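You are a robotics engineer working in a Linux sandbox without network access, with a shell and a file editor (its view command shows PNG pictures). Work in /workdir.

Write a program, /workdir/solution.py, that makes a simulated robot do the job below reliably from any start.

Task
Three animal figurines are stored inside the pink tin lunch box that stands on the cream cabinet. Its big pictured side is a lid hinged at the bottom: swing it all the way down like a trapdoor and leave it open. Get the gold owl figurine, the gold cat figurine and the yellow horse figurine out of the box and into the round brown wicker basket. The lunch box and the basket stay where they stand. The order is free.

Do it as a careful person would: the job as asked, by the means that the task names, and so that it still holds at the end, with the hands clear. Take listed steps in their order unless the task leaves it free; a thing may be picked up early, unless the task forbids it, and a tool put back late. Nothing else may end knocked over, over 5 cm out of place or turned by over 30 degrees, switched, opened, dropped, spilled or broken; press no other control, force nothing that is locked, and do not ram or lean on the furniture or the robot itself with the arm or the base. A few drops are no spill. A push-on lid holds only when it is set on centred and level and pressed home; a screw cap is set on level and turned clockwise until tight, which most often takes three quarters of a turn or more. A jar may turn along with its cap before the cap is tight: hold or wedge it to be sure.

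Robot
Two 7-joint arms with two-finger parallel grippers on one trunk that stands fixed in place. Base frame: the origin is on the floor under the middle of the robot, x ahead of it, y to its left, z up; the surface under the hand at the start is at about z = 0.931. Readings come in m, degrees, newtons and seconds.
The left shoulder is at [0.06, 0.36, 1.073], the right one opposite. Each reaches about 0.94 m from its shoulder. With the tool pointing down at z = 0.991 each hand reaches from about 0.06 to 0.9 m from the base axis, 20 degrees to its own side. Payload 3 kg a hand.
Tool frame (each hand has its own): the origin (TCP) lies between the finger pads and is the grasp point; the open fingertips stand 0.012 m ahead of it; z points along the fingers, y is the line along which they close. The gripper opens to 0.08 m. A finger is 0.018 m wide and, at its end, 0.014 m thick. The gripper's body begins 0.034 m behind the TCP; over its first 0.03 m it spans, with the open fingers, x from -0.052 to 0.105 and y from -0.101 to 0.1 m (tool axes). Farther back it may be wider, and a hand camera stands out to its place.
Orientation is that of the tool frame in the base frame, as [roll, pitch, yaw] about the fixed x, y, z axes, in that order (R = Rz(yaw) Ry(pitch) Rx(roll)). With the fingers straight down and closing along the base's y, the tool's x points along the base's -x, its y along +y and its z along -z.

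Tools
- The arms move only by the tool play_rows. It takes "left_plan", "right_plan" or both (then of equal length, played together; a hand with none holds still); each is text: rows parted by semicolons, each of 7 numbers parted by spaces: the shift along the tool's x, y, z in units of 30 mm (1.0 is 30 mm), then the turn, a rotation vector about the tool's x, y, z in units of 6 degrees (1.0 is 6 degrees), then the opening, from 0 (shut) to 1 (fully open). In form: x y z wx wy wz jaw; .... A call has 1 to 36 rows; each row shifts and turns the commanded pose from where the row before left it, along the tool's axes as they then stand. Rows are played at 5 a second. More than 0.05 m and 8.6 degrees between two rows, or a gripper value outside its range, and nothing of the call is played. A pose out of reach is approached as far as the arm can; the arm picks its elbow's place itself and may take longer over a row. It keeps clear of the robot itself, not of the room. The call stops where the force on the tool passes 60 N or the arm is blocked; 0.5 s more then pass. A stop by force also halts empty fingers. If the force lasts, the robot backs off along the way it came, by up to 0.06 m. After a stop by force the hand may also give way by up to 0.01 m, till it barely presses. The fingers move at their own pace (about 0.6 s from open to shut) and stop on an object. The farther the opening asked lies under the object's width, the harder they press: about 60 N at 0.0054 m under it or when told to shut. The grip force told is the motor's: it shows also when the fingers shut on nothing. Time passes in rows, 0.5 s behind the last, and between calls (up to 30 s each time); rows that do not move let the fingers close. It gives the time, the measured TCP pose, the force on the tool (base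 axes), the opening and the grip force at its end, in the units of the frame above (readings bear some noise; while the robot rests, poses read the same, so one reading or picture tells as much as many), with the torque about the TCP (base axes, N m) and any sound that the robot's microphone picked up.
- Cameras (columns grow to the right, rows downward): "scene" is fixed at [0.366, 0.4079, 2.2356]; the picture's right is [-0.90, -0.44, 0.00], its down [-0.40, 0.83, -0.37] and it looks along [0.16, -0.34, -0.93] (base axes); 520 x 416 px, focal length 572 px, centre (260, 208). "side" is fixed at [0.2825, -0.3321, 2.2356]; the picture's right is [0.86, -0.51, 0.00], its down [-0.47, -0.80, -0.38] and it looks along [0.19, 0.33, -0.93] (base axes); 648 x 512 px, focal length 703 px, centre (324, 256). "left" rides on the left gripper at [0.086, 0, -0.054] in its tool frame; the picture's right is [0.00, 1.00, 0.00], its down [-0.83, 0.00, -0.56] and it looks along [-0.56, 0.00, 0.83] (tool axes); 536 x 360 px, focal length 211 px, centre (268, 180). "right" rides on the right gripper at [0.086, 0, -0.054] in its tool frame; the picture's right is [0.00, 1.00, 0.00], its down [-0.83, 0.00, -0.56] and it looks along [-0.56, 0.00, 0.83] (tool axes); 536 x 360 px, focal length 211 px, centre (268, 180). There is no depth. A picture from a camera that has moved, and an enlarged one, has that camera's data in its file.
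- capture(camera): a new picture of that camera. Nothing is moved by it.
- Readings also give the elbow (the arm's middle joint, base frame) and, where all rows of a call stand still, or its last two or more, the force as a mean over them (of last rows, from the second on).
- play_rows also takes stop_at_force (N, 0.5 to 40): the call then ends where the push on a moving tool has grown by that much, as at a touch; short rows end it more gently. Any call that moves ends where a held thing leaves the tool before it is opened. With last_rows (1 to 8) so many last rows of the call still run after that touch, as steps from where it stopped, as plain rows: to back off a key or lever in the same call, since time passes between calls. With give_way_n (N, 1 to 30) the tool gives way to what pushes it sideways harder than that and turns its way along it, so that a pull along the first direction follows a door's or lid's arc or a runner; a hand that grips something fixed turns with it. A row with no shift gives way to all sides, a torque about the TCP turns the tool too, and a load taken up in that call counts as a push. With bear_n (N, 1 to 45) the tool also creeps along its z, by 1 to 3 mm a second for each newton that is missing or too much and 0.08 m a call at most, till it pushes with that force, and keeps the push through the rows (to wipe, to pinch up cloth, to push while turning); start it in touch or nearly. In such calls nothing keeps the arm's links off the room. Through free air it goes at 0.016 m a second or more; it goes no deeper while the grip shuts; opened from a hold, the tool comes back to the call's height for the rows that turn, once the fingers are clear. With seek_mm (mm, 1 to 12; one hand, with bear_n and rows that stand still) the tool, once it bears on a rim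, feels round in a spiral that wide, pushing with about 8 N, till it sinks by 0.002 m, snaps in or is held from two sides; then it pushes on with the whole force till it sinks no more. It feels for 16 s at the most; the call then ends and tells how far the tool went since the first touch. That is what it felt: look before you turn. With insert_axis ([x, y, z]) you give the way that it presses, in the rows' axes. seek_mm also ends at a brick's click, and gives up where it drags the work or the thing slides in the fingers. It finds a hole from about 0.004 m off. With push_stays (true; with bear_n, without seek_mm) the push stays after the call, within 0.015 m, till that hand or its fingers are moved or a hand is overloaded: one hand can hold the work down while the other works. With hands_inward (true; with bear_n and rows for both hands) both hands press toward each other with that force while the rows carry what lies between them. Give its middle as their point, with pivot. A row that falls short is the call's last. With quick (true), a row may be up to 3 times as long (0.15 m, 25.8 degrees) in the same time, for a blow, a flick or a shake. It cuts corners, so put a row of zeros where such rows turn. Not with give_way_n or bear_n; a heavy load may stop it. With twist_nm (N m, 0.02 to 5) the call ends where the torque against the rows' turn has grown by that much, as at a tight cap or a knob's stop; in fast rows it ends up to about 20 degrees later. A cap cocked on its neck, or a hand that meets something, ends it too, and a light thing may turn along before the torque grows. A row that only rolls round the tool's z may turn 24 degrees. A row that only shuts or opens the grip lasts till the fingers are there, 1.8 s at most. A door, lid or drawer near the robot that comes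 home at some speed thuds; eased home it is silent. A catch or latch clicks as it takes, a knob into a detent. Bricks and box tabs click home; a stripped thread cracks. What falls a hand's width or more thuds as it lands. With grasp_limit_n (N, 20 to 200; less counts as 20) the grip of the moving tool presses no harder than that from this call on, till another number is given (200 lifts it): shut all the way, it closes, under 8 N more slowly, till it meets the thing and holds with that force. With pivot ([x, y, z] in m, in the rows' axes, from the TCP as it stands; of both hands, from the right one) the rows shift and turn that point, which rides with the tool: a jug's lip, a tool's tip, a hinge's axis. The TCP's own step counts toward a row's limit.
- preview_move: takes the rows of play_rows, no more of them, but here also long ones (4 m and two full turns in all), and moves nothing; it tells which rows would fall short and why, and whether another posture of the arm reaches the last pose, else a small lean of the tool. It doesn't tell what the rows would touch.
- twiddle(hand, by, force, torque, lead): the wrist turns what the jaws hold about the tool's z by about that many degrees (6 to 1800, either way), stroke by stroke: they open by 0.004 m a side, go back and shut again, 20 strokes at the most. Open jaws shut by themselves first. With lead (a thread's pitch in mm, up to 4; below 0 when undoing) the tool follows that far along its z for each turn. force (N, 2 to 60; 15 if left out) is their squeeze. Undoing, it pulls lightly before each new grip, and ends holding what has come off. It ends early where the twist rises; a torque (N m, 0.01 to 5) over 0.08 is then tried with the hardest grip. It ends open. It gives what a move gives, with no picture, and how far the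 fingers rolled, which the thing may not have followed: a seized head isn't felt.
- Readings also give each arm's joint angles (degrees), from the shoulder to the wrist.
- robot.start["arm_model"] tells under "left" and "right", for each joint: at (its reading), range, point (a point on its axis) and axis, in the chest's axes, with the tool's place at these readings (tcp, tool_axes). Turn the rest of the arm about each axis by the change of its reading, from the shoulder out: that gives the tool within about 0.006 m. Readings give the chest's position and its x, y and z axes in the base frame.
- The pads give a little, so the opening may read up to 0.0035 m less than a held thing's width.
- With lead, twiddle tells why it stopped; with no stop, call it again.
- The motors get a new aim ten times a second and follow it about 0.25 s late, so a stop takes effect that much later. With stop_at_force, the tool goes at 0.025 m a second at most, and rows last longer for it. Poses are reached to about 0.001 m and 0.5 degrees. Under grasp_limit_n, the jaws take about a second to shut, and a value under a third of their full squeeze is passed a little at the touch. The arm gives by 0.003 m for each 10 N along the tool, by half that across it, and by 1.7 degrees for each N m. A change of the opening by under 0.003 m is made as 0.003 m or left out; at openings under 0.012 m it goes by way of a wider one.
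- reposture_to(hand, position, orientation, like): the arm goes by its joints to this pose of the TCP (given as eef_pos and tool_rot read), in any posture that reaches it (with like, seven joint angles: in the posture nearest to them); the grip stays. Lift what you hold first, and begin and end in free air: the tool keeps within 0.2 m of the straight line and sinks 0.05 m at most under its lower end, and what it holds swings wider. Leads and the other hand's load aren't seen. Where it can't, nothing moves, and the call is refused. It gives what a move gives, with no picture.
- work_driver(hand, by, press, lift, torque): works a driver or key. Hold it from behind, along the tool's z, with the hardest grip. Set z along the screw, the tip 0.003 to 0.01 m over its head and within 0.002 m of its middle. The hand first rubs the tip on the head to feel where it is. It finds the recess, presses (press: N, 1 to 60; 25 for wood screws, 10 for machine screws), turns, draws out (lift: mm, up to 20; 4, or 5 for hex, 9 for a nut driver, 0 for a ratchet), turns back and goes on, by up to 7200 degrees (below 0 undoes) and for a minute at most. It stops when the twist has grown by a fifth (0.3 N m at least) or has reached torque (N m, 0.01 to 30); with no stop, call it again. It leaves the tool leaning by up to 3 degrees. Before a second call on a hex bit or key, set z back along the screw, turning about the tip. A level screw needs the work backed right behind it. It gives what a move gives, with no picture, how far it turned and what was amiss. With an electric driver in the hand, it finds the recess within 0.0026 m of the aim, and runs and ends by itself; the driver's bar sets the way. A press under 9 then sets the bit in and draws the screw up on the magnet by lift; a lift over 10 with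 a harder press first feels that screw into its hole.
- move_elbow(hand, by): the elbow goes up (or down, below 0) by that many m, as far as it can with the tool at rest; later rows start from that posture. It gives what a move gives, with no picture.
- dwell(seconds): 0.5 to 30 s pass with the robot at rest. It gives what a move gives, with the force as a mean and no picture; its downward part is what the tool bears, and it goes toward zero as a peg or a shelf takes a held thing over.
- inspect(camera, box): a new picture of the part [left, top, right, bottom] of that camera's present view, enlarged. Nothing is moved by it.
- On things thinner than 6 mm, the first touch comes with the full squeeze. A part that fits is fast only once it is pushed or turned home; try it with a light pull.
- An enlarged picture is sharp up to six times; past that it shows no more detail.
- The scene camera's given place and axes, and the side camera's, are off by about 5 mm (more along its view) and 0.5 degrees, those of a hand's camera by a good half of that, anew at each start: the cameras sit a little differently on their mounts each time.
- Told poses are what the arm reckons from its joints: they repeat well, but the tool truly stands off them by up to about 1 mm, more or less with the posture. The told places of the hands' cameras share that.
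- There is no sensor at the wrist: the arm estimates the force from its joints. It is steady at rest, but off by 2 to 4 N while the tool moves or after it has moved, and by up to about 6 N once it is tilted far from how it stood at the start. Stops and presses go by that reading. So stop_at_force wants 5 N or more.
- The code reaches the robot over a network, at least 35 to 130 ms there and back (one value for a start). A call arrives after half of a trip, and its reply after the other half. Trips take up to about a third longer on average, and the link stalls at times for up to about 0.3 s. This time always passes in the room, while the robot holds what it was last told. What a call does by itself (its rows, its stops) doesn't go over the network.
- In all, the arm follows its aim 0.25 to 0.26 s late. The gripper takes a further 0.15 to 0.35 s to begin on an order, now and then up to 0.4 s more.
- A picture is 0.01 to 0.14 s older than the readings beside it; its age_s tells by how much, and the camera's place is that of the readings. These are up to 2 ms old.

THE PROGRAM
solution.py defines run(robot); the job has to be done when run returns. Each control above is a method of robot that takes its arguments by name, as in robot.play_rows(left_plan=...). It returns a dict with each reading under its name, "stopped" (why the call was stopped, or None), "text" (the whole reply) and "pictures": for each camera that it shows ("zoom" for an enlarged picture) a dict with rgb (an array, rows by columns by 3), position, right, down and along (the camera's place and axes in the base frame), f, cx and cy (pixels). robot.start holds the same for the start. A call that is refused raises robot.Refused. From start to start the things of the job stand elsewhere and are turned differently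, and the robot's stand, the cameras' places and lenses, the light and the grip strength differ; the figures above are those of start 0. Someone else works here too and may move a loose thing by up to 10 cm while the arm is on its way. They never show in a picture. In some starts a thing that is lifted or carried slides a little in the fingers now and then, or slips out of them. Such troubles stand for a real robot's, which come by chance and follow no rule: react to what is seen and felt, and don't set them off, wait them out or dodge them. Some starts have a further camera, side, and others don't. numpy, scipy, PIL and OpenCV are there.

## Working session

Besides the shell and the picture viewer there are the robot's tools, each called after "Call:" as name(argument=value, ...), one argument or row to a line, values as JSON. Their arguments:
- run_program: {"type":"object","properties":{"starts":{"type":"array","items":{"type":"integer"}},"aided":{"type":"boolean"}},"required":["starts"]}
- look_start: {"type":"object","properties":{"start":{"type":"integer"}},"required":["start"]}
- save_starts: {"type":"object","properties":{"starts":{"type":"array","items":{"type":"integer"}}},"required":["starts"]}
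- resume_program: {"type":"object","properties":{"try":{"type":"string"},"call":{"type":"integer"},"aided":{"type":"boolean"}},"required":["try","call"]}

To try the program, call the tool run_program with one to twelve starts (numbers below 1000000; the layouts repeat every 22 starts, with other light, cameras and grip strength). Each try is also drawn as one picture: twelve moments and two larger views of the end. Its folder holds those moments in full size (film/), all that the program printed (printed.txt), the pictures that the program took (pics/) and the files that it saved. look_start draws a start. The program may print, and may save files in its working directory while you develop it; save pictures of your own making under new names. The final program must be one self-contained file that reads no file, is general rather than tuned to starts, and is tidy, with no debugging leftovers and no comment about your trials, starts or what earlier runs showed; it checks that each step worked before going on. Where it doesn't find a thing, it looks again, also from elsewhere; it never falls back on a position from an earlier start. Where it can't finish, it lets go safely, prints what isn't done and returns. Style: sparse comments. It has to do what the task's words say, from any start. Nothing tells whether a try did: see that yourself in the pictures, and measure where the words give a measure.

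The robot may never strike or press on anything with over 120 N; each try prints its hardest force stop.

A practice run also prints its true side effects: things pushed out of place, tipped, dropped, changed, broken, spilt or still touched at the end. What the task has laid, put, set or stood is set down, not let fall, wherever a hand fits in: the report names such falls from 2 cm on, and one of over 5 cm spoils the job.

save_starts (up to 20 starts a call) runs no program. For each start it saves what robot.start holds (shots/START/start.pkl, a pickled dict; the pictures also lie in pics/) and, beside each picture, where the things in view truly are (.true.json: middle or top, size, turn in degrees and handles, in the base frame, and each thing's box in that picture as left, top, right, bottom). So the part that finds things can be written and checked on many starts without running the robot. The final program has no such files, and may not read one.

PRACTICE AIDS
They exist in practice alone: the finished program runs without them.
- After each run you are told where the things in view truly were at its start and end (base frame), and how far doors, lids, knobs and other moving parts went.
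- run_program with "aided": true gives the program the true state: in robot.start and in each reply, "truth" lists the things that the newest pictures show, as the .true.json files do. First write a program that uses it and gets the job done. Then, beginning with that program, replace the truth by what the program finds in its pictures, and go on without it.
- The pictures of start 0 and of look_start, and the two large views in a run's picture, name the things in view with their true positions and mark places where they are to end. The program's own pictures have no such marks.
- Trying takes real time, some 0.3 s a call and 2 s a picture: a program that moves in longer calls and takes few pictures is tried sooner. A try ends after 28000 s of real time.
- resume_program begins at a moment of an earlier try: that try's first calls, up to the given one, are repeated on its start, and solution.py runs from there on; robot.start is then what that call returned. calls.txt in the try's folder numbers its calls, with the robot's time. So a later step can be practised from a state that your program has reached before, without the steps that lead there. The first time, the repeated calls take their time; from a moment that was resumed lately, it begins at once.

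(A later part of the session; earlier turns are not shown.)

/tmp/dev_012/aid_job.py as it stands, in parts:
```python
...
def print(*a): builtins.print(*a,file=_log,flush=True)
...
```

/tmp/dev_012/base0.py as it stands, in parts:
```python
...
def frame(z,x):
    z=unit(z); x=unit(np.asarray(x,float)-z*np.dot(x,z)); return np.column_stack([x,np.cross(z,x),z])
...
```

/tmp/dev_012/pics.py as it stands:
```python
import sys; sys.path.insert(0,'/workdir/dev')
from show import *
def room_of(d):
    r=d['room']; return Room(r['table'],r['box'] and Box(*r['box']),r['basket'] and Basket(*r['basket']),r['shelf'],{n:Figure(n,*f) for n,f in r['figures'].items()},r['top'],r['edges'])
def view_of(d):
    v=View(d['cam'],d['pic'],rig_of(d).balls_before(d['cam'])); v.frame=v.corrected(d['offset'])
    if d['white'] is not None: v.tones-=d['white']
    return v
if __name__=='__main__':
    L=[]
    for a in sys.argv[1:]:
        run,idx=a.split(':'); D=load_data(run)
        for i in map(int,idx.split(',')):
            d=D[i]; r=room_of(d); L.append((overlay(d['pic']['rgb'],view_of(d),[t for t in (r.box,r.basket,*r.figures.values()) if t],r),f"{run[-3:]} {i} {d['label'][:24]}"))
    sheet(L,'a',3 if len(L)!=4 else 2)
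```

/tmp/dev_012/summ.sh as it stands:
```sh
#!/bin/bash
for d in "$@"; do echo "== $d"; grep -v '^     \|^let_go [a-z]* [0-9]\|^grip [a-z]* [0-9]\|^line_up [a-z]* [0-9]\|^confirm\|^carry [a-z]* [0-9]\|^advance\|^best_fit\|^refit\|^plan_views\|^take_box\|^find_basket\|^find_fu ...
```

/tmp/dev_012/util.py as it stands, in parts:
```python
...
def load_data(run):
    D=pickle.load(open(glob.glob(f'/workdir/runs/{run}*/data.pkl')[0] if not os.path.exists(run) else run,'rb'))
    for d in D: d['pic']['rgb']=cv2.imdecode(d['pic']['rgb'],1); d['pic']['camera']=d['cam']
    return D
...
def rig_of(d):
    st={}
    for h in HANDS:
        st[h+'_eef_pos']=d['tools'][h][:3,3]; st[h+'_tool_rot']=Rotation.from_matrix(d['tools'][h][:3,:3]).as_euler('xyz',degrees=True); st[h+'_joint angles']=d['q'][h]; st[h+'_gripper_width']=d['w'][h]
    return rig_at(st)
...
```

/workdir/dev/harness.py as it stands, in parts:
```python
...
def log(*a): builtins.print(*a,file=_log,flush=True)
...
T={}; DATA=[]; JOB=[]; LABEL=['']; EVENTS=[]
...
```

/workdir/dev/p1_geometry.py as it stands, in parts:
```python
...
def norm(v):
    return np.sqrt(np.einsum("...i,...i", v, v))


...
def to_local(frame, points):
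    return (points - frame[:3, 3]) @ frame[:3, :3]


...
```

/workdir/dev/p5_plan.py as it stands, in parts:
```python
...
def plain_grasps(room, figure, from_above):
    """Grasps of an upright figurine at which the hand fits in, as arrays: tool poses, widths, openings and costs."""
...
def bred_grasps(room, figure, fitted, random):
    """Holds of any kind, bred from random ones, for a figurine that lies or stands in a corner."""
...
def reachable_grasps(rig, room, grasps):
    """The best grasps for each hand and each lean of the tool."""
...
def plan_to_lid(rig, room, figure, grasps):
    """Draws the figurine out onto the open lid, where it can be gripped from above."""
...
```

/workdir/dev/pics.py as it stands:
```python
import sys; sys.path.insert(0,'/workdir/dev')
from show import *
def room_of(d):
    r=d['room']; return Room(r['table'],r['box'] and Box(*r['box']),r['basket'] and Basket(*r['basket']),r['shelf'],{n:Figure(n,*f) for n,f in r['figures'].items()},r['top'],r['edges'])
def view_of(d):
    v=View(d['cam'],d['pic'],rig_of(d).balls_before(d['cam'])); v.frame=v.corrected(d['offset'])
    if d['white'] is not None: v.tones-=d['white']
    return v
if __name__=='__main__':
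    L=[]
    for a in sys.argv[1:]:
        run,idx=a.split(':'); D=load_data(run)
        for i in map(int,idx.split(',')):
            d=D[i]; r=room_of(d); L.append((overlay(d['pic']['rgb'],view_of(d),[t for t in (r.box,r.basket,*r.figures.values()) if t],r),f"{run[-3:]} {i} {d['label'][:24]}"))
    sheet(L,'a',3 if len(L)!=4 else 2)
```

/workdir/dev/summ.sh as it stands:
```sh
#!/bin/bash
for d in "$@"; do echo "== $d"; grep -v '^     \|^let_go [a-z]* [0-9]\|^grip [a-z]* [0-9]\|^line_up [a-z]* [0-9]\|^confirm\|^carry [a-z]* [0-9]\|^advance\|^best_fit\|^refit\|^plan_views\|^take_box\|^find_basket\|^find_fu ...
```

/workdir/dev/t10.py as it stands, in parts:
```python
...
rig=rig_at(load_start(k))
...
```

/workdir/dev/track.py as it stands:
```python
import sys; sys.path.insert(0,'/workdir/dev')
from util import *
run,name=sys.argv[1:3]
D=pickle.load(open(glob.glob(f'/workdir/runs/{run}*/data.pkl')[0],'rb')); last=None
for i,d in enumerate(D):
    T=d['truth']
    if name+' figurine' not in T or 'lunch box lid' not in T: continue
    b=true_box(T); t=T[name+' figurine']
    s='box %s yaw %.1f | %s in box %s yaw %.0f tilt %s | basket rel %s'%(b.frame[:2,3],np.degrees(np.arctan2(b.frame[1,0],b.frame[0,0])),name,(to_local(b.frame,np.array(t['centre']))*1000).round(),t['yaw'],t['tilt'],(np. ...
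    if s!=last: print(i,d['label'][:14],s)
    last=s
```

```bash
cd /workdir/dev && cat t10.py; for s in 89 92; do ./summ.sh ../runs/018_start$s | grep "plan_tr\|TROUBLE" | cut -c1-120; python track.py 018_start$s cat | cut -c1-100 | head -6; done; cat > t21.py <<'EOF'
from pics import *
run,i,name=sys.argv[1].split(':'); d=load_data(run)[int(i)]; room=room_of(d); rig=rig_of(d); f=room.figures[name]
print(to_local(room.box.frame,f.frame[:3,3]),f.scale,room.box.scale,list(room.figures))
def desc(t): z=room.box.frame[:3,:3].T@t[:3,2]; y=room.box.frame[:3,:3].T@t[:3,1]; return 'lean %.0f yaw %.0f roll %.0f cam%s tcp %s'%(np.degrees(np.arccos(-z[2])),np.degrees(np.arctan2(z[1],z[0])),np.degrees(np.arcsin(y[2])),'up' if t[2,0]>0 else 'dn',(1000*to_local(f.frame,t[:3,3])).round())
for G in (plain_grasps(room,f,False),bred_grasps(room,f,partial(pinch,f,0),rig.random)):
    print(len(G[0]))
    for k in range(min(6,len(G[0]))): print('  ',desc(G[0][k]),'w %.4f o %.4f c %.1f'%(G[1][k],G[2][k],G[3][k]))
    R=reachable_grasps(rig,room,G)
    for t in R[:6]: print(' R',t.hand,desc(t.grasp),'w %.4f c %.1f'%(t.width,t.cost),t.posture.round())
    t=plan_to_lid(rig,room,f,R); print(' P',t and (desc(t.grasp),t.cost))
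EOF
OMP_NUM_THREADS=1 python t21.py 018_start83:55:cat
```

```text
from util import *
from t8 import gdesc
import time
k=int(sys.argv[1]); name=sys.argv[2]; sgn=int(sys.argv[3])
rig=rig_at(load_start(k))
for h in HANDS: rig.state[h+'_joint angles']=PARKED
for x,y in eval(sys.argv[4]):
    room=true_room(load_truth(k)); room.box.angle=88.2; f=room.figures[name]
    p=room.box.point(x/1000,sgn*y/1000,0); p[2]=f.frame[2,3]; g=f.shifted(p-f.frame[:3,3]); room.figures={name:g}; t0=time.time()
    try:
        t=plan_transfer(rig,room,g,True); P=to_local(t.grasp,to_world(g.frame,g.scale*np.array([q.point for q in g.shape.grips]))); i=norm(P).argmin()
        r='%s c%.1f pinch %.1f w%.3f gap %.4f g%d %s '%(t.hand[0],t.cost,pinch(g,0,t.grasp[None])[3][0],t.width,room.without(g.name).clearance(t.grasp,np.vstack([PALM,finger_balls(t.opening)])),i,(P[i]*1000).round())+gdesc(t.grasp,room)
    except Trouble as e: r='NONE !!!!'
    print(k,name,x,sgn*y,'%.0fs'%(time.time()-t0),r,flush=True)
plan_transfer  1.7s hand left lean 80 w 0.0106 open 0.0306 fall 0.000 cost 1.6 LID goal [0.557 0.099 0.998]
plan_transfer  1.5s hand right lean 0 w 0.0106 open 0.0306 fall 0.000 cost 0.5 BASKET goal [ 0.612 -0.172  0.993]
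plan_transfer  4.5s hand right lean 80 w 0.0280 open 0.0360 fall 0.000 cost 2.3 LID goal [0.575 0.099 1.002]
line_up cat TROUBLE the cat isn't where it was
plan_transfer  TROUBLE the cat is hard to get at
plan_transfer  4.4s hand left lean 80 w 0.0331 open 0.0411 fall 0.000 cost 2.5 LID goal [0.575 0.099 1.   ]
plan_transfer  2.5s hand right lean 0 w 0.0331 open 0.0531 fall 0.000 cost 0.4 BASKET goal [ 0.583 -0.207  0.994]
plan_transfer  6.3s hand left lean 88 w 0.0273 open 0.0353 fall 0.000 cost 7.9 LID goal [0.57  0.1   1.003]
plan_transfer  2.4s hand right lean 0 w 0.0280 open 0.0480 fall 0.000 cost 0.4 BASKET goal [ 0.633 -0.218  0.996]
carry cat TROUBLE stopped in row 4 (right hand): the held thing left the tool; the commanded pose is now the measured on
plan_transfer  2.4s hand right lean 0 w 0.0281 open 0.0481 fall 0.000 cost 0.3 BASKET goal [ 0.637 -0.222  0.996]
0 survey  box [0.706 0.132] yaw -6.3 | cat in box [ 24. -66.  42.] yaw -96 tilt 0 | basket rel [108.
11 examine (array box [0.706 0.131] yaw -5.8 | cat in box [ 25. -65.  42.] yaw -96 tilt 0 | basket r
17 line_up horse box [0.706 0.131] yaw -5.8 | cat in box [ 54. -62.  42.] yaw -96 tilt 0 | basket re
28 confirm horse box [0.706 0.131] yaw -5.8 | cat in box [ 54. -62.  42.] yaw -96 tilt 0 | basket re
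59 confirm owl box [0.706 0.131] yaw -5.8 | cat in box [ 54. -62.  42.] yaw -96 tilt 0 | basket rel 
71 confirm cat box [0.706 0.131] yaw -5.8 | cat in box [-122.  -42.   50.] yaw -93 tilt 2 | basket r
plan_transfer  0.9s hand left lean 75 w 0.0111 open 0.0311 fall 0.000 cost 0.4 LID goal [0.629 0.001 1.   ]
plan_transfer  1.0s hand right lean 10 w 0.0111 open 0.0311 fall 0.000 cost 0.4 BASKET goal [ 0.753 -0.268  0.994]
plan_transfer  2.6s hand right lean 80 w 0.0295 open 0.0415 fall 0.000 cost 1.2 LID goal [0.644 0.001 1.004]
line_up cat TROUBLE the cat isn't where it was
plan_transfer  TROUBLE the cat is hard to get at
plan_transfer  3.1s hand left lean 80 w 0.0345 open 0.0465 fall 0.000 cost 1.5 LID goal [0.648 0.003 1.001]
plan_transfer  2.4s hand right lean 10 w 0.0345 open 0.0545 fall 0.000 cost 0.3 BASKET goal [ 0.782 -0.22   0.995]
plan_transfer  7.4s hand left lean 85 w 0.0281 open 0.0361 fall 0.000 cost 5.3 LID goal [0.646 0.005 1.003]
plan_transfer  2.5s hand right lean 10 w 0.0299 open 0.0499 fall 0.000 cost 0.5 BASKET goal [ 0.726 -0.23   0.998]
0 survey  box [0.778 0.037] yaw -4.6 | cat in box [ 26. -65.  44.] yaw -94 tilt 0 | basket rel [ 39.
11 examine (array box [0.78  0.037] yaw -4.6 | cat in box [ 25. -65.  44.] yaw -94 tilt 0 | basket r
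17 line_up horse box [0.78  0.037] yaw -4.6 | cat in box [ 55. -63.  44.] yaw -95 tilt 0 | basket re
55 confirm owl box [0.78  0.037] yaw -4.6 | cat in box [ 55. -63.  44.] yaw -95 tilt 0 | basket rel 
61 confirm cat box [0.789 0.035] yaw -1.1 | cat in box [-119.  -36.   51.] yaw -63 tilt 2 | basket r
75 carry cat box [0.789 0.035] yaw -1.1 | cat in box [ -53. -267.  167.] yaw -79 tilt 2 | basket rel
[ 0.0516 -0.0585 -0.001 ] 0.9559401107292109 0.9812675221207395 ['horse', 'cat']
0
 P None
65
   lean 88 yaw -20 roll -17 camup tcp [ 5. -1. 62.] w 0.0273 o 0.0353 c 0.3
   lean 89 yaw -17 roll -16 camup tcp [ 7. -1. 64.] w 0.0272 o 0.0352 c 0.5
   lean 90 yaw -17 roll -12 camup tcp [ 6.  0. 66.] w 0.0274 o 0.0354 c 0.6
   lean 89 yaw -33 roll -17 camup tcp [ 6. -1. 65.] w 0.0270 o 0.0350 c 0.6
   lean 89 yaw -30 roll -17 camup tcp [ 7. -1. 64.] w 0.0270 o 0.0350 c 0.8
   lean 89 yaw -15 roll -15 camup tcp [ 6. -0. 65.] w 0.0273 o 0.0353 c 0.8
 R left lean 85 yaw -35 roll -22 camup tcp [ 5. -1. 62.] w 0.0267 c 4.1 [ -1.  31.  20. 102. 152.  38. -12.]
 R left lean 54 yaw -25 roll 2 camdn tcp [ 8. -1. 62.] w 0.0273 c 6.0 [ 11.  30.   9. 107.  -7. -10.  -2.]
 R right lean 54 yaw -25 roll 2 camdn tcp [ 8. -1. 62.] w 0.0273 c 7.0 [ 64.  62. -48.  58. -11.  47.  77.]
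 R left lean 53 yaw -23 roll 2 camdn tcp [11. -2. 61.] w 0.0274 c 7.1 [ 15.  29.   5. 107.  -7.  -9.   1.]
 R left lean 58 yaw -23 roll 3 camdn tcp [ 5.  0. 69.] w 0.0273 c 7.6 [  5.  33.  25. 104.  37. -17. -48.]
 R left lean 53 yaw -26 roll -1 camdn tcp [10. -2. 61.] w 0.0273 c 7.7 [  6.  30.  15. 107.  -4.  -9.  -4.]
 P ('lean 85 yaw -35 roll -22 camup tcp [ 5. -1. 62.]', np.float64(7.401438246878086))
```

```bash
cd /workdir && sed -n '/cost 15.2 LID/,/confirm cat TROUBLE/p' runs/018_start83/log.txt | grep -v "refit\|best_fit\|check_b\|scene\|side" | cut -c1-150;  sed -n '/cost 5.3 LID/,/confirm cat/p' runs/018_start92/log.txt | grep -v "refit\|best_fit\|scene\|side\|repo r" | cut -c1-150; cat > dev/offs.py <<'EOF'
import re,glob,numpy as np
R={}
for f in sorted(glob.glob('/workdir/runs/01[6-9]_*/log.txt')+glob.glob('/workdir/runs/02*/log.txt')):
    L=open(f).read().split('\n'); kind=''
    for a,b in zip(L,L[1:]):
        if a.startswith('plan_transfer'): kind='LID' if 'LID' in a else 'BAS'
        if a.startswith('compare') and b.startswith('line_up') and 'lying' not in a and float(a.split()[2])>.3 and 'err' in a:
            e=[np.array(x.split(),float) for x in re.findall(r'err \[([^\]]*)\]',a)]
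            if abs(e[0]).max()<20: R.setdefault((a.split()[3],kind),[]).append(np.r_[e[0],e[1],np.linalg.norm(e[0]-e[1])])
for k,v in sorted(R.items()): v=np.array(v); print(k,len(v),v.mean(0).round(1),v.std(0).round(1),np.sort(v[:,6])[-4:].round(1))
EOF
python dev/offs.py
```

```text
plan_transfer  9.0s hand left lean 80 w 0.0495 open 0.0576 fall 0.000 cost 15.2 LID goal [0.746 0.144 0.999]
     #428 repo l 619.0 [0.8176, 0.0976, 1.2692] F [2.4, -4.1, -2.3] w 0.0797 q [ 43  28 -20  79 -95  54  67] dq 1 gap 0.069 
     #429 repo l 620.5 [0.8222, 0.103, 1.2002] F [0.7, -4.7, -2.3] w 0.0797 q [  52   30  -37   89 -123   37   48] dq 2 gap 0.069 
     #430 repo l 622.6 [0.7901, 0.1787, 1.1231] F [0.3, -4.1, -2.2] w 0.0797 q [  63   30  -55   99 -146   20   26] dq 3 gap 0.069 
     #431 repo l 623.9 [0.7977, 0.2907, 1.002] F [1.3, -3.1, -2.0] w 0.0797 q [  57   44  -57  102 -140   21   27] dq 3 gap 0.039 
     #432 play l 624.7 [0.798, 0.2902, 1.0025] F [2.1, -3.0, -2.5] w 0.0797 q [  57   44  -57  101 -138   20   26]  gap 0.041 
     pic 164 left 
     pic 167 left zoom
compare  0.1s 0.57 cat err [ 0.   0.7 -1. ] 5deg | prior cat err [ 0.3  1.3 -0.8] 2deg
line_up cat 0.4s 
     #438 play l 628.4 [0.798, 0.2901, 1.0025] F [2.3, -2.7, -3.2] w 0.0576 q [  57   44  -57  101 -138   20   26]  gap 0.041 
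     #439 play l 629.3 [0.8167, 0.2952, 0.9994] F [0.5, -4.5, -2.7] w 0.0576 q [  53   46  -55   97 -138   19   26]  gap 0.033 
     #440 play l 631.7 [0.8554, 0.3061, 0.9916] F [1.6, -3.6, -2.1] w 0.0576 q [  46   52  -53   86 -137   16   26]  gap 0.026 
     #441 play l 637.7 [0.8554, 0.3061, 0.9947] F [1.9, -2.2, 4.4] w 0.0208 q [  46   52  -53   86 -137   16   26]  gap 0.030 
grip cat 0.0s 
     #442 play l 638.5 [0.8552, 0.3051, 0.9963] F [0.5, -4.5, 6.5] w 0.0198 q [  48   52  -53   89 -137   22   27]  gap 0.017 
     #443 play l 639.5 [0.8543, 0.3083, 1.0114] F [0.8, -2.4, -6.1] w 0.0195 q [  48   50  -54   90 -137   22   27]  gap 0.030 
     #444 play l 641.4 [0.782, 0.2851, 1.0191] F [0.7, -2.3, -5.5] w 0.0195 q [  60   40  -59  105 -139   21   24]  gap 0.062 
     #445 play l 643.5 [0.7466, 0.1434, 1.0201] F [0.6, -3.6, -5.8] w 0.0195 q [  78   45  -66  106 -108   20    4]  gap 0.068 
     #446 play l 646.2 [0.7451, 0.1436, 0.9955] F [2.1, -4.6, -2.9] w 0.0192 q [  77   48  -64  107 -109   22    6]  gap 0.042 
carry cat 0.0s 
     #447 play l 647.8 [0.7451, 0.1434, 0.9959] F [2.0, -5.2, 0.1] w 0.0314 q [  77   47  -64  107 -108   21    6]  gap 0.043 
     #448 play l 649.8 [0.7452, 0.1425, 1.0896] F [0.8, -3.1, -5.4] w 0.0314 q [  81   38  -70  107 -103   19   -9]  gap 0.069 
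     #449 play l 652.2 [0.7457, 0.1422, 1.0894] F [1.0, -4.2, -7.2] w 0.0797 q [  81   38  -70  107 -103   20   -9]  gap 0.069 
let_go cat 0.0s 
     pic 168 left 
confirm cat TROUBLE the lunch box isn't as expected
plan_transfer  7.4s hand left lean 85 w 0.0281 open 0.0361 fall 0.000 cost 5.3 LID goal [0.646 0.005 1.003]
     #178 repo l 289.9 [0.4011, 0.2376, 1.3218] F [0.7, 2.8, 0.4] w 0.0801 q [-14 -43  13 124  33  90 -16] dq 0 gap 0.079 
     #179 repo l 292.2 [0.4584, 0.0221, 1.426] F [0.8, 2.4, 0.8] w 0.0801 q [ -8 -23  24 105  66  79 -14] dq 2 gap 0.079 
     #180 repo l 293.7 [0.5262, -0.1173, 1.3065] F [1.3, 2.0, 2.9] w 0.0801 q [  0   2  35 105  87  59  -6] dq 2 gap 0.079 
     #181 repo l 295.2 [0.4909, -0.2428, 1.1008] F [2.4, 0.7, 1.5] w 0.0801 q [ 12  26  41 104 108  39   2] dq 0 gap 0.079 
     #182 repo l 297.5 [0.7797, 0.0106, 1.0011] F [2.7, 0.0, 1.7] w 0.0801 q [  4  39  24  92 143  34 -10] dq 0 gap 0.029 
     #183 play l 299.1 [0.7814, 0.0131, 0.9993] F [2.8, -2.3, 0.6] w 0.0801 q [  4  39  24  92 142  33  -9]  gap 0.030 
     pic 57 left 
check_basket  0.0s box err [-1.2 -1.7 -0.6  0.1  0.3 -0.6] true [0.78  0.037] basket err [-1.6 -0.2 -0.3 -0.9  0.9] true [0.761, -0.239]
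     pic 60 left zoom
compare  0.1s 0.71 cat err [-0.4 -0.8 -0.7] 4deg | prior cat err [-2.  -0.7 -0.7] 6deg
line_up cat 2.4s 
     #189 play l 305.4 [0.7815, 0.0132, 0.9993] F [2.8, -2.1, 0.6] w 0.0363 q [  4  39  24  92 142  33  -9]  gap 0.029 
     #190 play l 306.4 [0.7948, -0.0021, 0.9987] F [2.6, 1.2, 1.3] w 0.0363 q [  6  42  23  87 143  32 -10]  gap 0.028 
     #191 play l 308.8 [0.8238, -0.0288, 0.9958] F [1.7, 0.1, 2.2] w 0.0363 q [ 10  50  23  74 139  27  -6]  gap 0.021 
     #192 play l 310.6 [0.8237, -0.0295, 0.9989] F [3.8, -1.7, 4.6] w 0.0306 q [ 10  49  23  74 139  26  -6]  gap 0.022 
grip cat 0.0s 
     #193 play l 311.4 [0.8237, -0.0294, 0.9989] F [3.7, -1.7, 4.6] w 0.0306 q [ 10  49  23  74 139  26  -6]  gap 0.022 
     #194 play l 312.4 [0.8238, -0.0288, 1.0176] F [2.4, -1.5, -1.5] w 0.0297 q [ 10  48  23  74 138  24  -5]  gap 0.032 
     #195 play l 314.8 [0.7266, -0.0213, 1.0205] F [5.9, -2.3, 1.1] w 0.0294 q [  6  31  24 101 153  35 -16]  gap 0.047 
     #196 play l 317.0 [0.6464, 0.0045, 1.0228] F [4.1, -1.7, -0.7] w 0.0294 q [  4  18  26 121 157  42 -17]  gap 0.064 
     #197 play l 319.3 [0.6455, 0.0046, 1.0076] F [2.4, -0.5, 3.5] w 0.0294 q [  4  20  25 121 158  44 -18]  gap 0.049 stopped in row 9 (left hand): t
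carry cat 0.0s 
     #198 play l 320.9 [0.6455, 0.0046, 1.0076] F [2.3, -0.3, 3.0] w 0.0414 q [  4  20  25 121 158  44 -18]  gap 0.049 
     #199 play l 322.9 [0.6456, 0.0049, 1.1025] F [2.7, -1.3, 0.8] w 0.0414 q [  4  10  27 118 155  34  -9]  gap 0.079 
     #200 play l 324.7 [0.6456, 0.0051, 1.1026] F [2.4, -2.0, 0.9] w 0.0801 q [  4  10  27 118 155  34  -9]  gap 0.079 
let_go cat 0.0s 
     pic 61 left 
check_basket  0.0s box err [-2.   0.3 -0.9 -0.6  0.3 -0.6] true [0.789 0.035] basket err [-2.7 -0.  -0.3 -0.8  0.9] true [0.761, -0.239]
     pic 62 left zoom
compare  0.1s 0.28 cat err [-18.8   4.8   1.1] 42deg | prior cat err [-18.9   5.    1. ] 37deg
confirm cat 0.7s 
('cat', 'BAS') 35 [ 0.5 -0.   0.9  0.5  0.5  0.8  1.4] [1.7 1.2 1.6 2.1 1.3 1.8 0.6] [2.3 2.5 2.7 3. ]
('cat', 'LID') 34 [ 0.5 -0.4 -0.6  0.4 -0.5 -0.8  1.6] [2.2 1.3 1.1 2.1 1.2 1.2 0.8] [2.3 2.4 2.9 4.7]
('horse', 'BAS') 31 [-1.5 -0.   1.3 -2.  -0.1  0.9  1.3] [1.5 0.6 1.1 1.5 0.7 1.  0.8] [2.  2.1 2.4 4.7]
('horse', 'LID') 34 [-2.   0.  -0.3 -1.2 -0.3 -0.5  1.3] [1.4 0.8 1.1 1.3 0.6 1.2 0.6] [2.  2.2 2.3 3. ]
('owl', 'BAS') 35 [ 0.   0.   0.4 -0.8 -0.1  0.6  1.7] [1.  1.  1.1 1.6 1.  1.3 0.8] [3.2 3.4 3.4 3.8]
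('owl', 'LID') 32 [-0.4  0.1 -0.7 -0.1  0.5 -0.7  1.4] [2.6 1.1 1.  2.4 1.1 1.2 0.6] [2.  2.1 2.3 2.9]
```

```bash
cd /workdir && ls dev && wc -l dev/p[0-9]*.py && cat dev/p1*.py dev/p2*.py
```

```text
aid_common.py
aid_job.py
base0.py
e1.py
e2.py
ed.py
errs.py
grips.py
harness.py
moves.py
offs.py
p1_geometry.py
p2_arm.py
p3_room.py
p4_rig.py
p5_plan.py
p6_sight.py
p7_watch.py
p8_job.py
pics.py
shelf.py
show.py
summ.sh
t1.py
t10.py
t11.py
t12.py
t13.py
t14.py
t15.py
t16.py
t17.py
t18.py
t19.py
t2.py
t20.py
t21.py
t3.py
t3b.py
t4.py
t5.py
t6.py
t7.py
t8.py
t9.py
track.py
util.py
x_depth.py
x_lid.py
   128 dev/p1_geometry.py
   138 dev/p2_arm.py
   311 dev/p3_room.py
   210 dev/p4_rig.py
   419 dev/p5_plan.py
   414 dev/p6_sight.py
   240 dev/p7_watch.py
   221 dev/p8_job.py
  2081 total
"""Open the lunch box and move its three figurines into the basket."""
from contextlib import suppress
from dataclasses import dataclass, field, replace
from functools import partial
from itertools import product
from operator import attrgetter, itemgetter

import cv2
import numpy as np
from scipy import ndimage
from scipy.linalg import block_diag
from scipy.sparse.csgraph import dijkstra
from scipy.spatial.transform import Rotation

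EX, EY, UP = np.eye(3)
HANDS = ("left", "right")
FULL_OPEN = 0.08
TIP = 0.012
FINGER = 0.014
PARKED = np.array([-20.0, -63, 0, 143, 0, 100, -20])
ROUGH_TOP = 0.93
SCORE = itemgetter(0)


class Trouble(Exception):
    """A step didn't work."""


class Stuck(Trouble):
    """Something else is better done first."""


class Astray(Trouble):
    """The box or the basket has to be found anew."""


# ---------------------------------------------------------------- geometry

def norm(v):
    return np.sqrt(np.einsum("...i,...i", v, v))


def unit(v):
    return v / norm(v)[..., None]


def heading(degrees):
    a = np.radians(degrees)
    return np.stack([np.cos(a), np.sin(a), np.zeros_like(a)], -1)


def turn(axis, degrees):
    return Rotation.from_rotvec(np.multiply.outer(degrees, axis), degrees=True).as_matrix()


def pose(place, axes=np.eye(3)):
    out = np.zeros(np.broadcast_shapes(np.shape(place)[:-1], axes.shape[:-2]) + (4, 4))
    out[..., :3, :3], out[..., :3, 3], out[..., 3, 3] = axes, place, 1
    return out


def aim(place, z, x):
    z = unit(z)
    x = unit(x - z * (x @ z))
    return pose(place, np.column_stack([x, np.cross(z, x), z]))


def shifted(frame, by):
    return pose(frame[..., :3, 3] + by, frame[..., :3, :3])


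def to_world(frame, points):
    return points @ np.swapaxes(frame[..., :3, :3], -1, -2) + frame[..., None, :3, 3]


def to_local(frame, points):
    return (points - frame[:3, 3]) @ frame[:3, :3]


def twist(a, b):
    """Rotation vector in degrees that leads from frame a to frame b, in a's axes."""
    return Rotation.from_matrix(a[:3, :3].T @ b[:3, :3]).as_rotvec(degrees=True)


def between(a, b, count):
    share = np.arange(1, count + 1) / count
    places = a[:3, 3] + np.outer(share, b[:3, 3] - a[:3, 3])
    return list(pose(places, a[:3, :3] @ turn(twist(a, b), share)))


def row_of_balls(a, b, radius, count):
    return np.column_stack([np.linspace(a, b, count), np.full(count, radius)])


def block_distance(points, low, high):
    over = np.maximum(np.asarray(low) - points, points - np.asarray(high))
    deepest = np.maximum(np.maximum(over[..., 0], over[..., 1]), over[..., 2])
    return np.where(deepest > 0, norm(np.maximum(over, 0)), deepest)


def balls_distance(points, balls):
    gap = np.full(points.shape[:-1], np.inf)
    for ball in balls:
        gap = np.minimum(gap, norm(points - ball[:3]) - ball[3])
    return gap


def ring_strokes(middle, radius, count):
    """Strokes are pairs of points close together; they stand for bits of an edge."""
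    return middle + radius * heading(np.linspace(0, 360, count, endpoint=False)[:, None] + (0, 0.5))


def line_strokes(a, b, count):
    share = (np.arange(count) + 0.5)[:, None, None] / count + np.array([[0], [0.001]])
    return a + share * (b - a)


def block_strokes(low, high, eye, counts):
    """Strokes along a block's edges, and how many of the two faces at each are turned to the eye."""
    bounds, strokes, facing = np.array([low, high]), [], []
    for axis, i, j in product(range(3), (0, 1), (0, 1)):
        sides = np.roll([[0, i, j], [1, i, j]], axis, 1)
        ends = bounds[sides, range(3)]
        strokes.append(line_strokes(*ends, counts[axis]))
        facing += [np.delete((eye > ends[0]) == sides[0], axis).sum()] * counts[axis]
    return np.vstack(strokes), np.array(facing)


# ---------------------------------------------------------------- the robot's shape and kinematics

PALM = np.vstack(
    [row_of_balls((x, -0.092, -0.043), (x, 0.092, -0.043), 0.009, 19) for x in (-0.012, 0.012)]
    + [row_of_balls((0, -0.078, -0.058), (0, 0.078, -0.058), 0.024, 9),
       row_of_balls((0, -0.075, -0.085), (0, 0.075, -0.085), 0.031, 6),
       row_of_balls((0, -0.075, -0.125), (0, 0.075, -0.125), 0.03, 4),
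       row_of_balls((0, 0, -0.115), (0, 0, -0.15), 0.047, 2),
       row_of_balls((0.04, 0, -0.092), (0.07, 0, -0.077), 0.011, 3),
       row_of_balls((0.092, -0.006, -0.065), (0.092, 0.006, -0.065), 0.019, 2)]
    + [row_of_balls((-0.043, y, -0.051), (-0.043, y, -0.078), 0.011, 3) for y in (-0.009, 0.009)])
HAND_OUTLINE = np.vstack([
    row_of_balls((0, -0.08, -0.06), (0, 0.08, -0.06), 0.033, 6),
    row_of_balls((0, -0.07, -0.115), (0, 0.07, -0.115), 0.04, 2),
    row_of_balls((0, -0.045, -0.006), (0, 0.045, -0.006), 0.021, 4),
    [(0, 0, -0.125, 0.052), (0.092, 0, -0.065, 0.024), (-0.035, 0, -0.064, 0.03)]])


def finger_balls(opening):
    one = np.vstack(
        [row_of_balls((x, 0.007, 0.005), (x, 0.007, -0.005), 0.007, 3) for x in (-0.003, 0.003)]
        + [row_of_balls((x, 0.012, -0.013), (x, 0.021, -0.031), 0.006, 4) for x in (-0.004, 0.004)]
        + [row_of_balls((x, 0.003, 0.009), (x, 0.011, 0.009), 0.003, 2) for x in (-0.006, 0.006)])
    one[:, 1] += opening / 2
    return np.vstack([one, one * (1, -1, 1, 1)])


@dataclass
class Fingers:
    """The edges of the pads and fingers as the hand's own camera sees them."""
    tool: np.ndarray
    opening: float
    CORNERS = np.array([(9, 1, 7.9), (9, 9.4, 8), (9, 8.9, -6.6), (-9, 8.6, -6.8), (-9, 1, -6.7),
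                        (9, 17.3, -9.8), (9, 28.3, -25.5)]) / 1000

    def changed(self, by):
        return Fingers(self.tool, self.opening + by[0])

    def outline(self, _eye):
        corners = self.CORNERS + self.opening / 2 * EY
        one = np.vstack([line_strokes(corners[i], corners[i + 1], 6) for i in (0, 1, 2, 3, 5)])
        return to_world(self.tool, np.vstack([one, one * (1, -1, 1)])), np.ones(2 * len(one), bool)


class Arm:
    """Kinematics of one arm, for many postures (rows of joint angles in degrees) at once."""

    def __init__(self, hand, start):
        model = start["arm_model"][hand]
        chest = pose(start["chest position"], np.array(start["chest axes"]).T)
        self.zero = np.array(model["at"])
        self.low, self.high = np.array(model["range"]).T
        self.points = to_world(chest, np.array(model["point"]))
        self.axes = unit(np.array(model["axis"]) @ chest[:3, :3].T)
        x, _, z = np.array(model["tool_axes"])
        self.tool = chest @ aim(model["tcp"], z, x)
        self.shoulder = self.points[0]
        self.side = np.sign(self.shoulder[1])
        self.links = self.link_balls()
        self.radii = np.concatenate([balls[:, 3] for _, balls in self.links])
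        self.stock = np.random.default_rng(1).uniform((-70, -70, -100, 30, -160, -25, self.low[6]),
                                                      (110, 85, 100, 168, 160, 150, self.high[6]), (80000, 7))
        tools = self.tool_at(self.stock)
        useful = (tools[:, 0, 3] > 0.1) & (np.abs(tools[:, 2, 3] - self.shoulder[2] - 0.1) < 0.35)
        self.stock, self.keys = self.stock[useful], self.key(tools[useful])

    @staticmethod
    def key(tools):
        return np.hstack([tools[:, :3, 3], 0.25 * tools[:, :3, 2], 0.12 * tools[:, :3, 0]])

    def guesses(self, goals, count):
        """For each goal, stock postures that bring the tool near it."""
        apart = (self.keys ** 2).sum(1) - 2 * self.key(goals) @ self.keys.T
        return self.stock[np.argpartition(apart, count, axis=1)[:, :count]]

    def within_reach(self, tools):
        z = tools[..., :3, 2]
        wrist = tools[..., :3, 3] - 0.207 * z - self.shoulder
        along = (wrist * z).sum(-1)
        return np.hypot(along, norm(wrist - along[..., None] * z) - 0.088) < 0.715

    def link_balls(self):
        shoulder, _, upper, elbow, wrist, _, _ = self.points
        along = self.axes[4] * np.sign(self.axes[4] @ (wrist - elbow))
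        bulge = -self.side * self.axes[5]
        tcp, z = self.tool[:3, 3], self.tool[:3, 2]
        hand = np.column_stack([to_world(self.tool, HAND_OUTLINE[:, :3]), HAND_OUTLINE[:, 3]])
        return [
            (2, row_of_balls(shoulder, upper, 0.07, 4)),
            (3, row_of_balls(elbow - 0.055 * self.axes[3], elbow + 0.055 * self.axes[3], 0.065, 2)),
            (4, row_of_balls(wrist - 0.33 * along, wrist - 0.21 * along, 0.06, 3)),
            (4, row_of_balls(wrist - 0.17 * along + 0.04 * bulge, wrist - 0.07 * along + 0.08 * bulge, 0.047, 3)),
            (4, row_of_balls(wrist, wrist + 0.08 * bulge, 0.055, 3)),
            (5, row_of_balls(tcp - 0.17 * z, tcp - 0.25 * z, 0.049, 3)),
            (6, hand)]

    def chain(self, q):
        frames, frame = [], np.eye(4)
        for axis, point, angle in zip(self.axes, self.points, np.radians(q - self.zero).T):
            cross = np.cross(np.eye(3), axis)
            rotation = (np.eye(3) + np.multiply.outer(np.sin(angle), cross)
                        + np.multiply.outer(1 - np.cos(angle), cross @ cross))
            frame = frame @ pose(point - rotation @ point, rotation)
            frames.append(frame)
        return frames

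    def tool_at(self, q):
        return self.chain(q)[-1] @ self.tool

    def centres(self, q):
        frames = self.chain(q)
        return np.concatenate([to_world(frames[i], balls[:, :3]) for i, balls in self.links], -2)

    def solve(self, q, goals, rounds):
        """Damped least squares from the postures q; also tells which of them arrived."""
        for _ in range(rounds):
            frames = self.chain(q)
            tool = frames[-1] @ self.tool
            spin = Rotation.from_matrix(goals[:, :3, :3] @ np.swapaxes(tool[:, :3, :3], 1, 2)).as_rotvec()
            error = np.hstack([goals[:, :3, 3] - tool[:, :3, 3], 0.3 * spin])
            jacobian = np.empty((len(q), 7, 6))
            for i, frame in enumerate(frames):
                axis = frame[:, :3, :3] @ self.axes[i]
                lever = tool[:, :3, 3] - frame[:, :3, :3] @ self.points[i] - frame[:, :3, 3]
                jacobian[:, i] = np.hstack([np.cross(axis, lever), 0.3 * axis])
            damping = (1e-5 + 0.1 * norm(error) ** 2)[:, None, None] * np.eye(6)
            weights = np.linalg.solve(np.swapaxes(jacobian, 1, 2) @ jacobian + damping, error[..., None])
            q = np.clip(q + np.degrees(jacobian @ weights)[..., 0], self.low + 4, self.high - 4)
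        return q, norm(error) < 0.001

    def strain(self, q):
        """Grows near joint limits, at full stretch and with a low elbow."""
        margin = np.minimum(q - self.low, self.high - q) / (70, 25, 70, 25, 25, 25, 25)
        elbow = to_world(self.chain(q)[2], self.points[3:4])[:, 0, 2] - self.shoulder[2]
        return ((np.maximum(1 - margin, 0) ** 2) @ (6, 1, 6, 1, 1, 1, 1) + 2 * np.maximum((55 - q[:, 3]) / 25, 0) ** 2
                + 4 * np.maximum(0.18 - elbow, 0))
```

```bash
cd /workdir && cat dev/p4*.py
```

```text
# ---------------------------------------------------------------- moving the arms

def find_way(nodes, clear):
    """The nodes to pass from the first one to the second, or None. A link is checked once a way uses it."""
    costs = norm(nodes[:, None] - nodes) ** 2
    for _ in range(80):
        onward, way = dijkstra(costs, indices=1, return_predecessors=True)[1], [0]
        if onward[0] < 0:
            break
        while way[-1] != 1:
            way.append(onward[way[-1]])
        for a, b in zip(way, way[1:]):
            costs[[a, b], [b, a]] *= clear(nodes[a], nodes[b])
        if costs[way[:-1], way[1:]].all():
            stops = [0]
            while stops[-1] != 1:
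                stops.append(next(b for b in way[::-1] if clear(nodes[stops[-1]], nodes[b])))
            return list(nodes[stops[1:]])
    return None


class Rig:
    """The robot's controls, with moves that are checked against the room first."""

    def __init__(self, robot):
        self.robot = robot
        self.state = dict(robot.start)
        self.arms = {hand: Arm(hand, robot.start) for hand in HANDS}
        self.opening = {hand: FULL_OPEN for hand in HANDS}
        self.random = np.random.default_rng(2)

    def call(self, control, **arguments):
        try:
            reply = getattr(self.robot, control)(**arguments)
        except self.robot.Refused as why:
            raise Trouble(f"{control} was refused: {why}") from None
        self.state.update(reply)
        return reply

    def tool(self, hand):
        axes = Rotation.from_euler("xyz", self.state[hand + "_tool_rot"], degrees=True).as_matrix()
        return pose(self.state[hand + "_eef_pos"], axes)

    def joints(self, hand):
        return np.array(self.state[hand + "_joint angles"])

    def width(self, hand):
        return self.state[hand + "_gripper_width"]

    def short_of(self, hand, goal):
        return norm(goal[:3, 3] - self.tool(hand)[:3, 3])

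    def play(self, hand, rows, **options):
        """Returns why the rows were stopped, or None."""
        for first in range(0, len(rows), 36):
            plan = "; ".join(" ".join(f"{value:.5f}" for value in row) for row in rows[first:first + 36])
            stopped = self.call("play_rows", **{hand + "_plan": plan}, **options)["stopped"]
            if stopped:
                return stopped
        return None

    def follow(self, hand, goals, speed=0.12, openings=None, **options):
        """Straight lines through the goals. Returns why the move was stopped, or None."""
        here, rows = self.tool(hand), []
        for index, goal in enumerate(goals):
            if openings is not None:
                self.opening[hand] = openings[index]
            count = max(norm(goal[:3, 3] - here[:3, 3]) / (speed / 5), norm(twist(here, goal)) / 6, 1)
            for step in between(here, goal, int(np.ceil(count))):
                rows.append([*to_local(here, step[:3, 3]) / 0.03, *twist(here, step) / 6,
                             self.opening[hand] / FULL_OPEN])
                here = step
        return self.play(hand, rows, **options)

    def move(self, hand, goals, **options):
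        stopped = self.follow(hand, goals, **options)
        if stopped or self.short_of(hand, goals[-1]) > 0.008:
            raise Trouble(stopped or "the hand didn't get where it should")

    def set_opening(self, hand, opening, **options):
        self.opening[hand] = min(opening, FULL_OPEN)
        self.play(hand, [[0] * 6 + [self.opening[hand] / FULL_OPEN]] * 3, **options)

    def settle(self):
        self.call("dwell", seconds=0.6)

    def balls_before(self, camera):
        """The parts of the robot that may stand in the camera's way."""
        balls = []
        for hand, arm in self.arms.items():
            if hand == camera:
                fingers = finger_balls(self.width(hand))
                balls.append(np.column_stack([to_world(self.tool(hand), fingers[:, :3]), fingers[:, 3] + 0.005]))
            else:
                balls.append(np.column_stack([arm.centres(self.joints(hand)[None])[0], arm.radii + 0.004]))
        return np.vstack(balls)

    def clearance(self, room, hand, q, with_hand=True, other=None):
        """Least gap of the arm in each posture to the room, the two arm stands and the other arm."""
        arm, idle = self.arms[hand], HANDS[hand == "left"]
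        centres = arm.centres(q)
        gaps = room.distance(centres)
        if not with_hand:
            gaps[:, -len(HAND_OUTLINE):] = 1
        other = self.joints(idle) if other is None else other
        body = [np.column_stack([self.arms[idle].centres(other[None])[0], self.arms[idle].radii + 0.02])[::2]]
        body += [row_of_balls(a.shoulder - 0.2 * UP, a.shoulder, 0.11, 3) for a in self.arms.values()]
        gaps[:, 6:] = np.minimum(gaps[:, 6:], balls_distance(centres[:, 6:], np.vstack(body)))
        return (gaps - arm.radii).min(1)

    def track(self, room, hand, q, paths):
        """Follows each path from its posture. Returns the first and last postures and a cost (inf: no way)."""
        arm = self.arms[hand]
        q, first, cost = q.copy(), None, np.zeros(len(q))
        for index in range(paths.shape[1]):
            alive = np.flatnonzero(np.isfinite(cost))
            if not len(alive):
                break
            moved, arrived = arm.solve(q[alive], paths[alive, index], 5 if index else 14)
            gap = self.clearance(room, hand, moved, with_hand=False, other=PARKED)
            smooth = (np.abs(moved - q[alive]).max(1) < 40) | (index == 0)
            here = arm.strain(moved) + 4 * np.maximum(1 - gap / 0.06, 0) ** 2
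            cost[alive] = np.where(arrived & smooth & (gap > 0.012), np.maximum(cost[alive], here), np.inf)
            q[alive] = moved
            first = q.copy() if index == 0 else first
        return first, q, cost

    def best_postures(self, room, hand, paths, tries=12):
        """For each path, the best posture to begin it in, the posture at its end, and the cost."""
        arm = self.arms[hand]
        first, last, cost = np.zeros((len(paths), 7)), np.zeros((len(paths), 7)), np.full(len(paths), np.inf)
        near = np.flatnonzero(arm.within_reach(paths).all(1))
        if len(near):
            guesses = arm.guesses(paths[near, 0], tries)
            guesses[:, 0] = self.joints(hand)
            starts, ends, costs = self.track(room, hand, guesses.reshape(-1, 7), np.repeat(paths[near], tries, 0))
            costs += 0.003 * norm(starts - self.joints(hand))
            best = costs.reshape(-1, tries).argmin(1) + tries * np.arange(len(near))
            first[near], last[near], cost[near] = starts[best], ends[best], costs[best]
        return first, last, cost

    def choose(self, room, paths, costs, hands=HANDS):
        """The best of the paths, as its index, the hand for it and the posture to begin it in."""
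        paths, offers = np.array(paths), []
        for hand in hands:
            first, _, cost = self.best_postures(room, hand, paths)
            index = np.argmin(cost + costs)
            offers.append(((cost + costs)[index], index, hand, first[index]))
        cost, index, hand, q = min(offers, key=SCORE)
        if not np.isfinite(cost):
            raise Trouble("no clear posture reaches there")
        return index, hand, q

    def route(self, room, hand, goal):
        """Postures to pass on a clear way to the goal. Near its ends the way needs less room."""
        def spare(q):
            wanted = np.minimum(ends[0] + 0.0004 * norm(q - start), ends[1] + 0.0004 * norm(q - goal)) - 0.006
            return self.clearance(room, hand, q) - np.minimum(wanted, margin)

        def clear(a, b):
            return spare(np.linspace(a, b, int(np.abs(b - a).max() / 5) + 3)).min() > 0

        arm, start = self.arms[hand], self.joints(hand)
        ends = self.clearance(room, hand, np.array([start, goal]))
        for margin, scatter in product((0.045, 0.03, 0.022), (20, 35)):
            if clear(start, goal):
                return [goal]
            vias = start + self.random.uniform(-0.2, 1.2, (500, 1)).clip(0, 1) * (goal - start)
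            vias = self.random.normal(vias, self.random.uniform(3, scatter, (500, 1))).clip(arm.low + 10, arm.high - 10)
            way = find_way(np.vstack([start, goal, vias[(spare(vias) > 0.008) & (vias[:, 3] > 45)][:120]]), clear)
            if way:
                return way
        raise Trouble("no clear way for the arm")

    def pass_through(self, hand, via):
        """Goes to a posture, in legs short enough to keep to the checked way. Tells whether it got there."""
        arm, start = self.arms[hand], self.joints(hand)
        for q in np.linspace(start, via, int(np.ceil((np.abs(via - start).max() - 1) / 45)) + 1)[1:]:
            tool = arm.tool_at(q)
            angles = Rotation.from_matrix(tool[:3, :3]).as_euler("xyz", degrees=True)
            try:
                stopped = self.call("reposture_to", hand=hand, position=tool[:3, 3].tolist(),
                                    orientation=angles.tolist(), like=q.tolist())["stopped"]
            except Trouble:
                self.move(hand, arm.tool_at(np.linspace(self.joints(hand), q, 9)[1:6]))
                return False
            if stopped:
                raise Trouble(stopped)
            if norm(np.subtract(*arm.centres(np.array([self.joints(hand), q])))).max() > 0.06:
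                return False
        return True

    def travel(self, room, hand, goal):
        for _ in range(5):
            if all(self.pass_through(hand, via) for via in self.route(room, hand, goal)):
                return
        raise Trouble("the arm didn't take up its posture")

    def parked(self, hand):
        return np.abs(self.joints(hand) - PARKED).max() < 10

    def park(self, room, hand):
        if not self.parked(hand):
            self.travel(room, hand, PARKED)

    def bring(self, room, hand, q):
        self.park(room, HANDS[hand == "left"])
        self.travel(room, hand, q)
```

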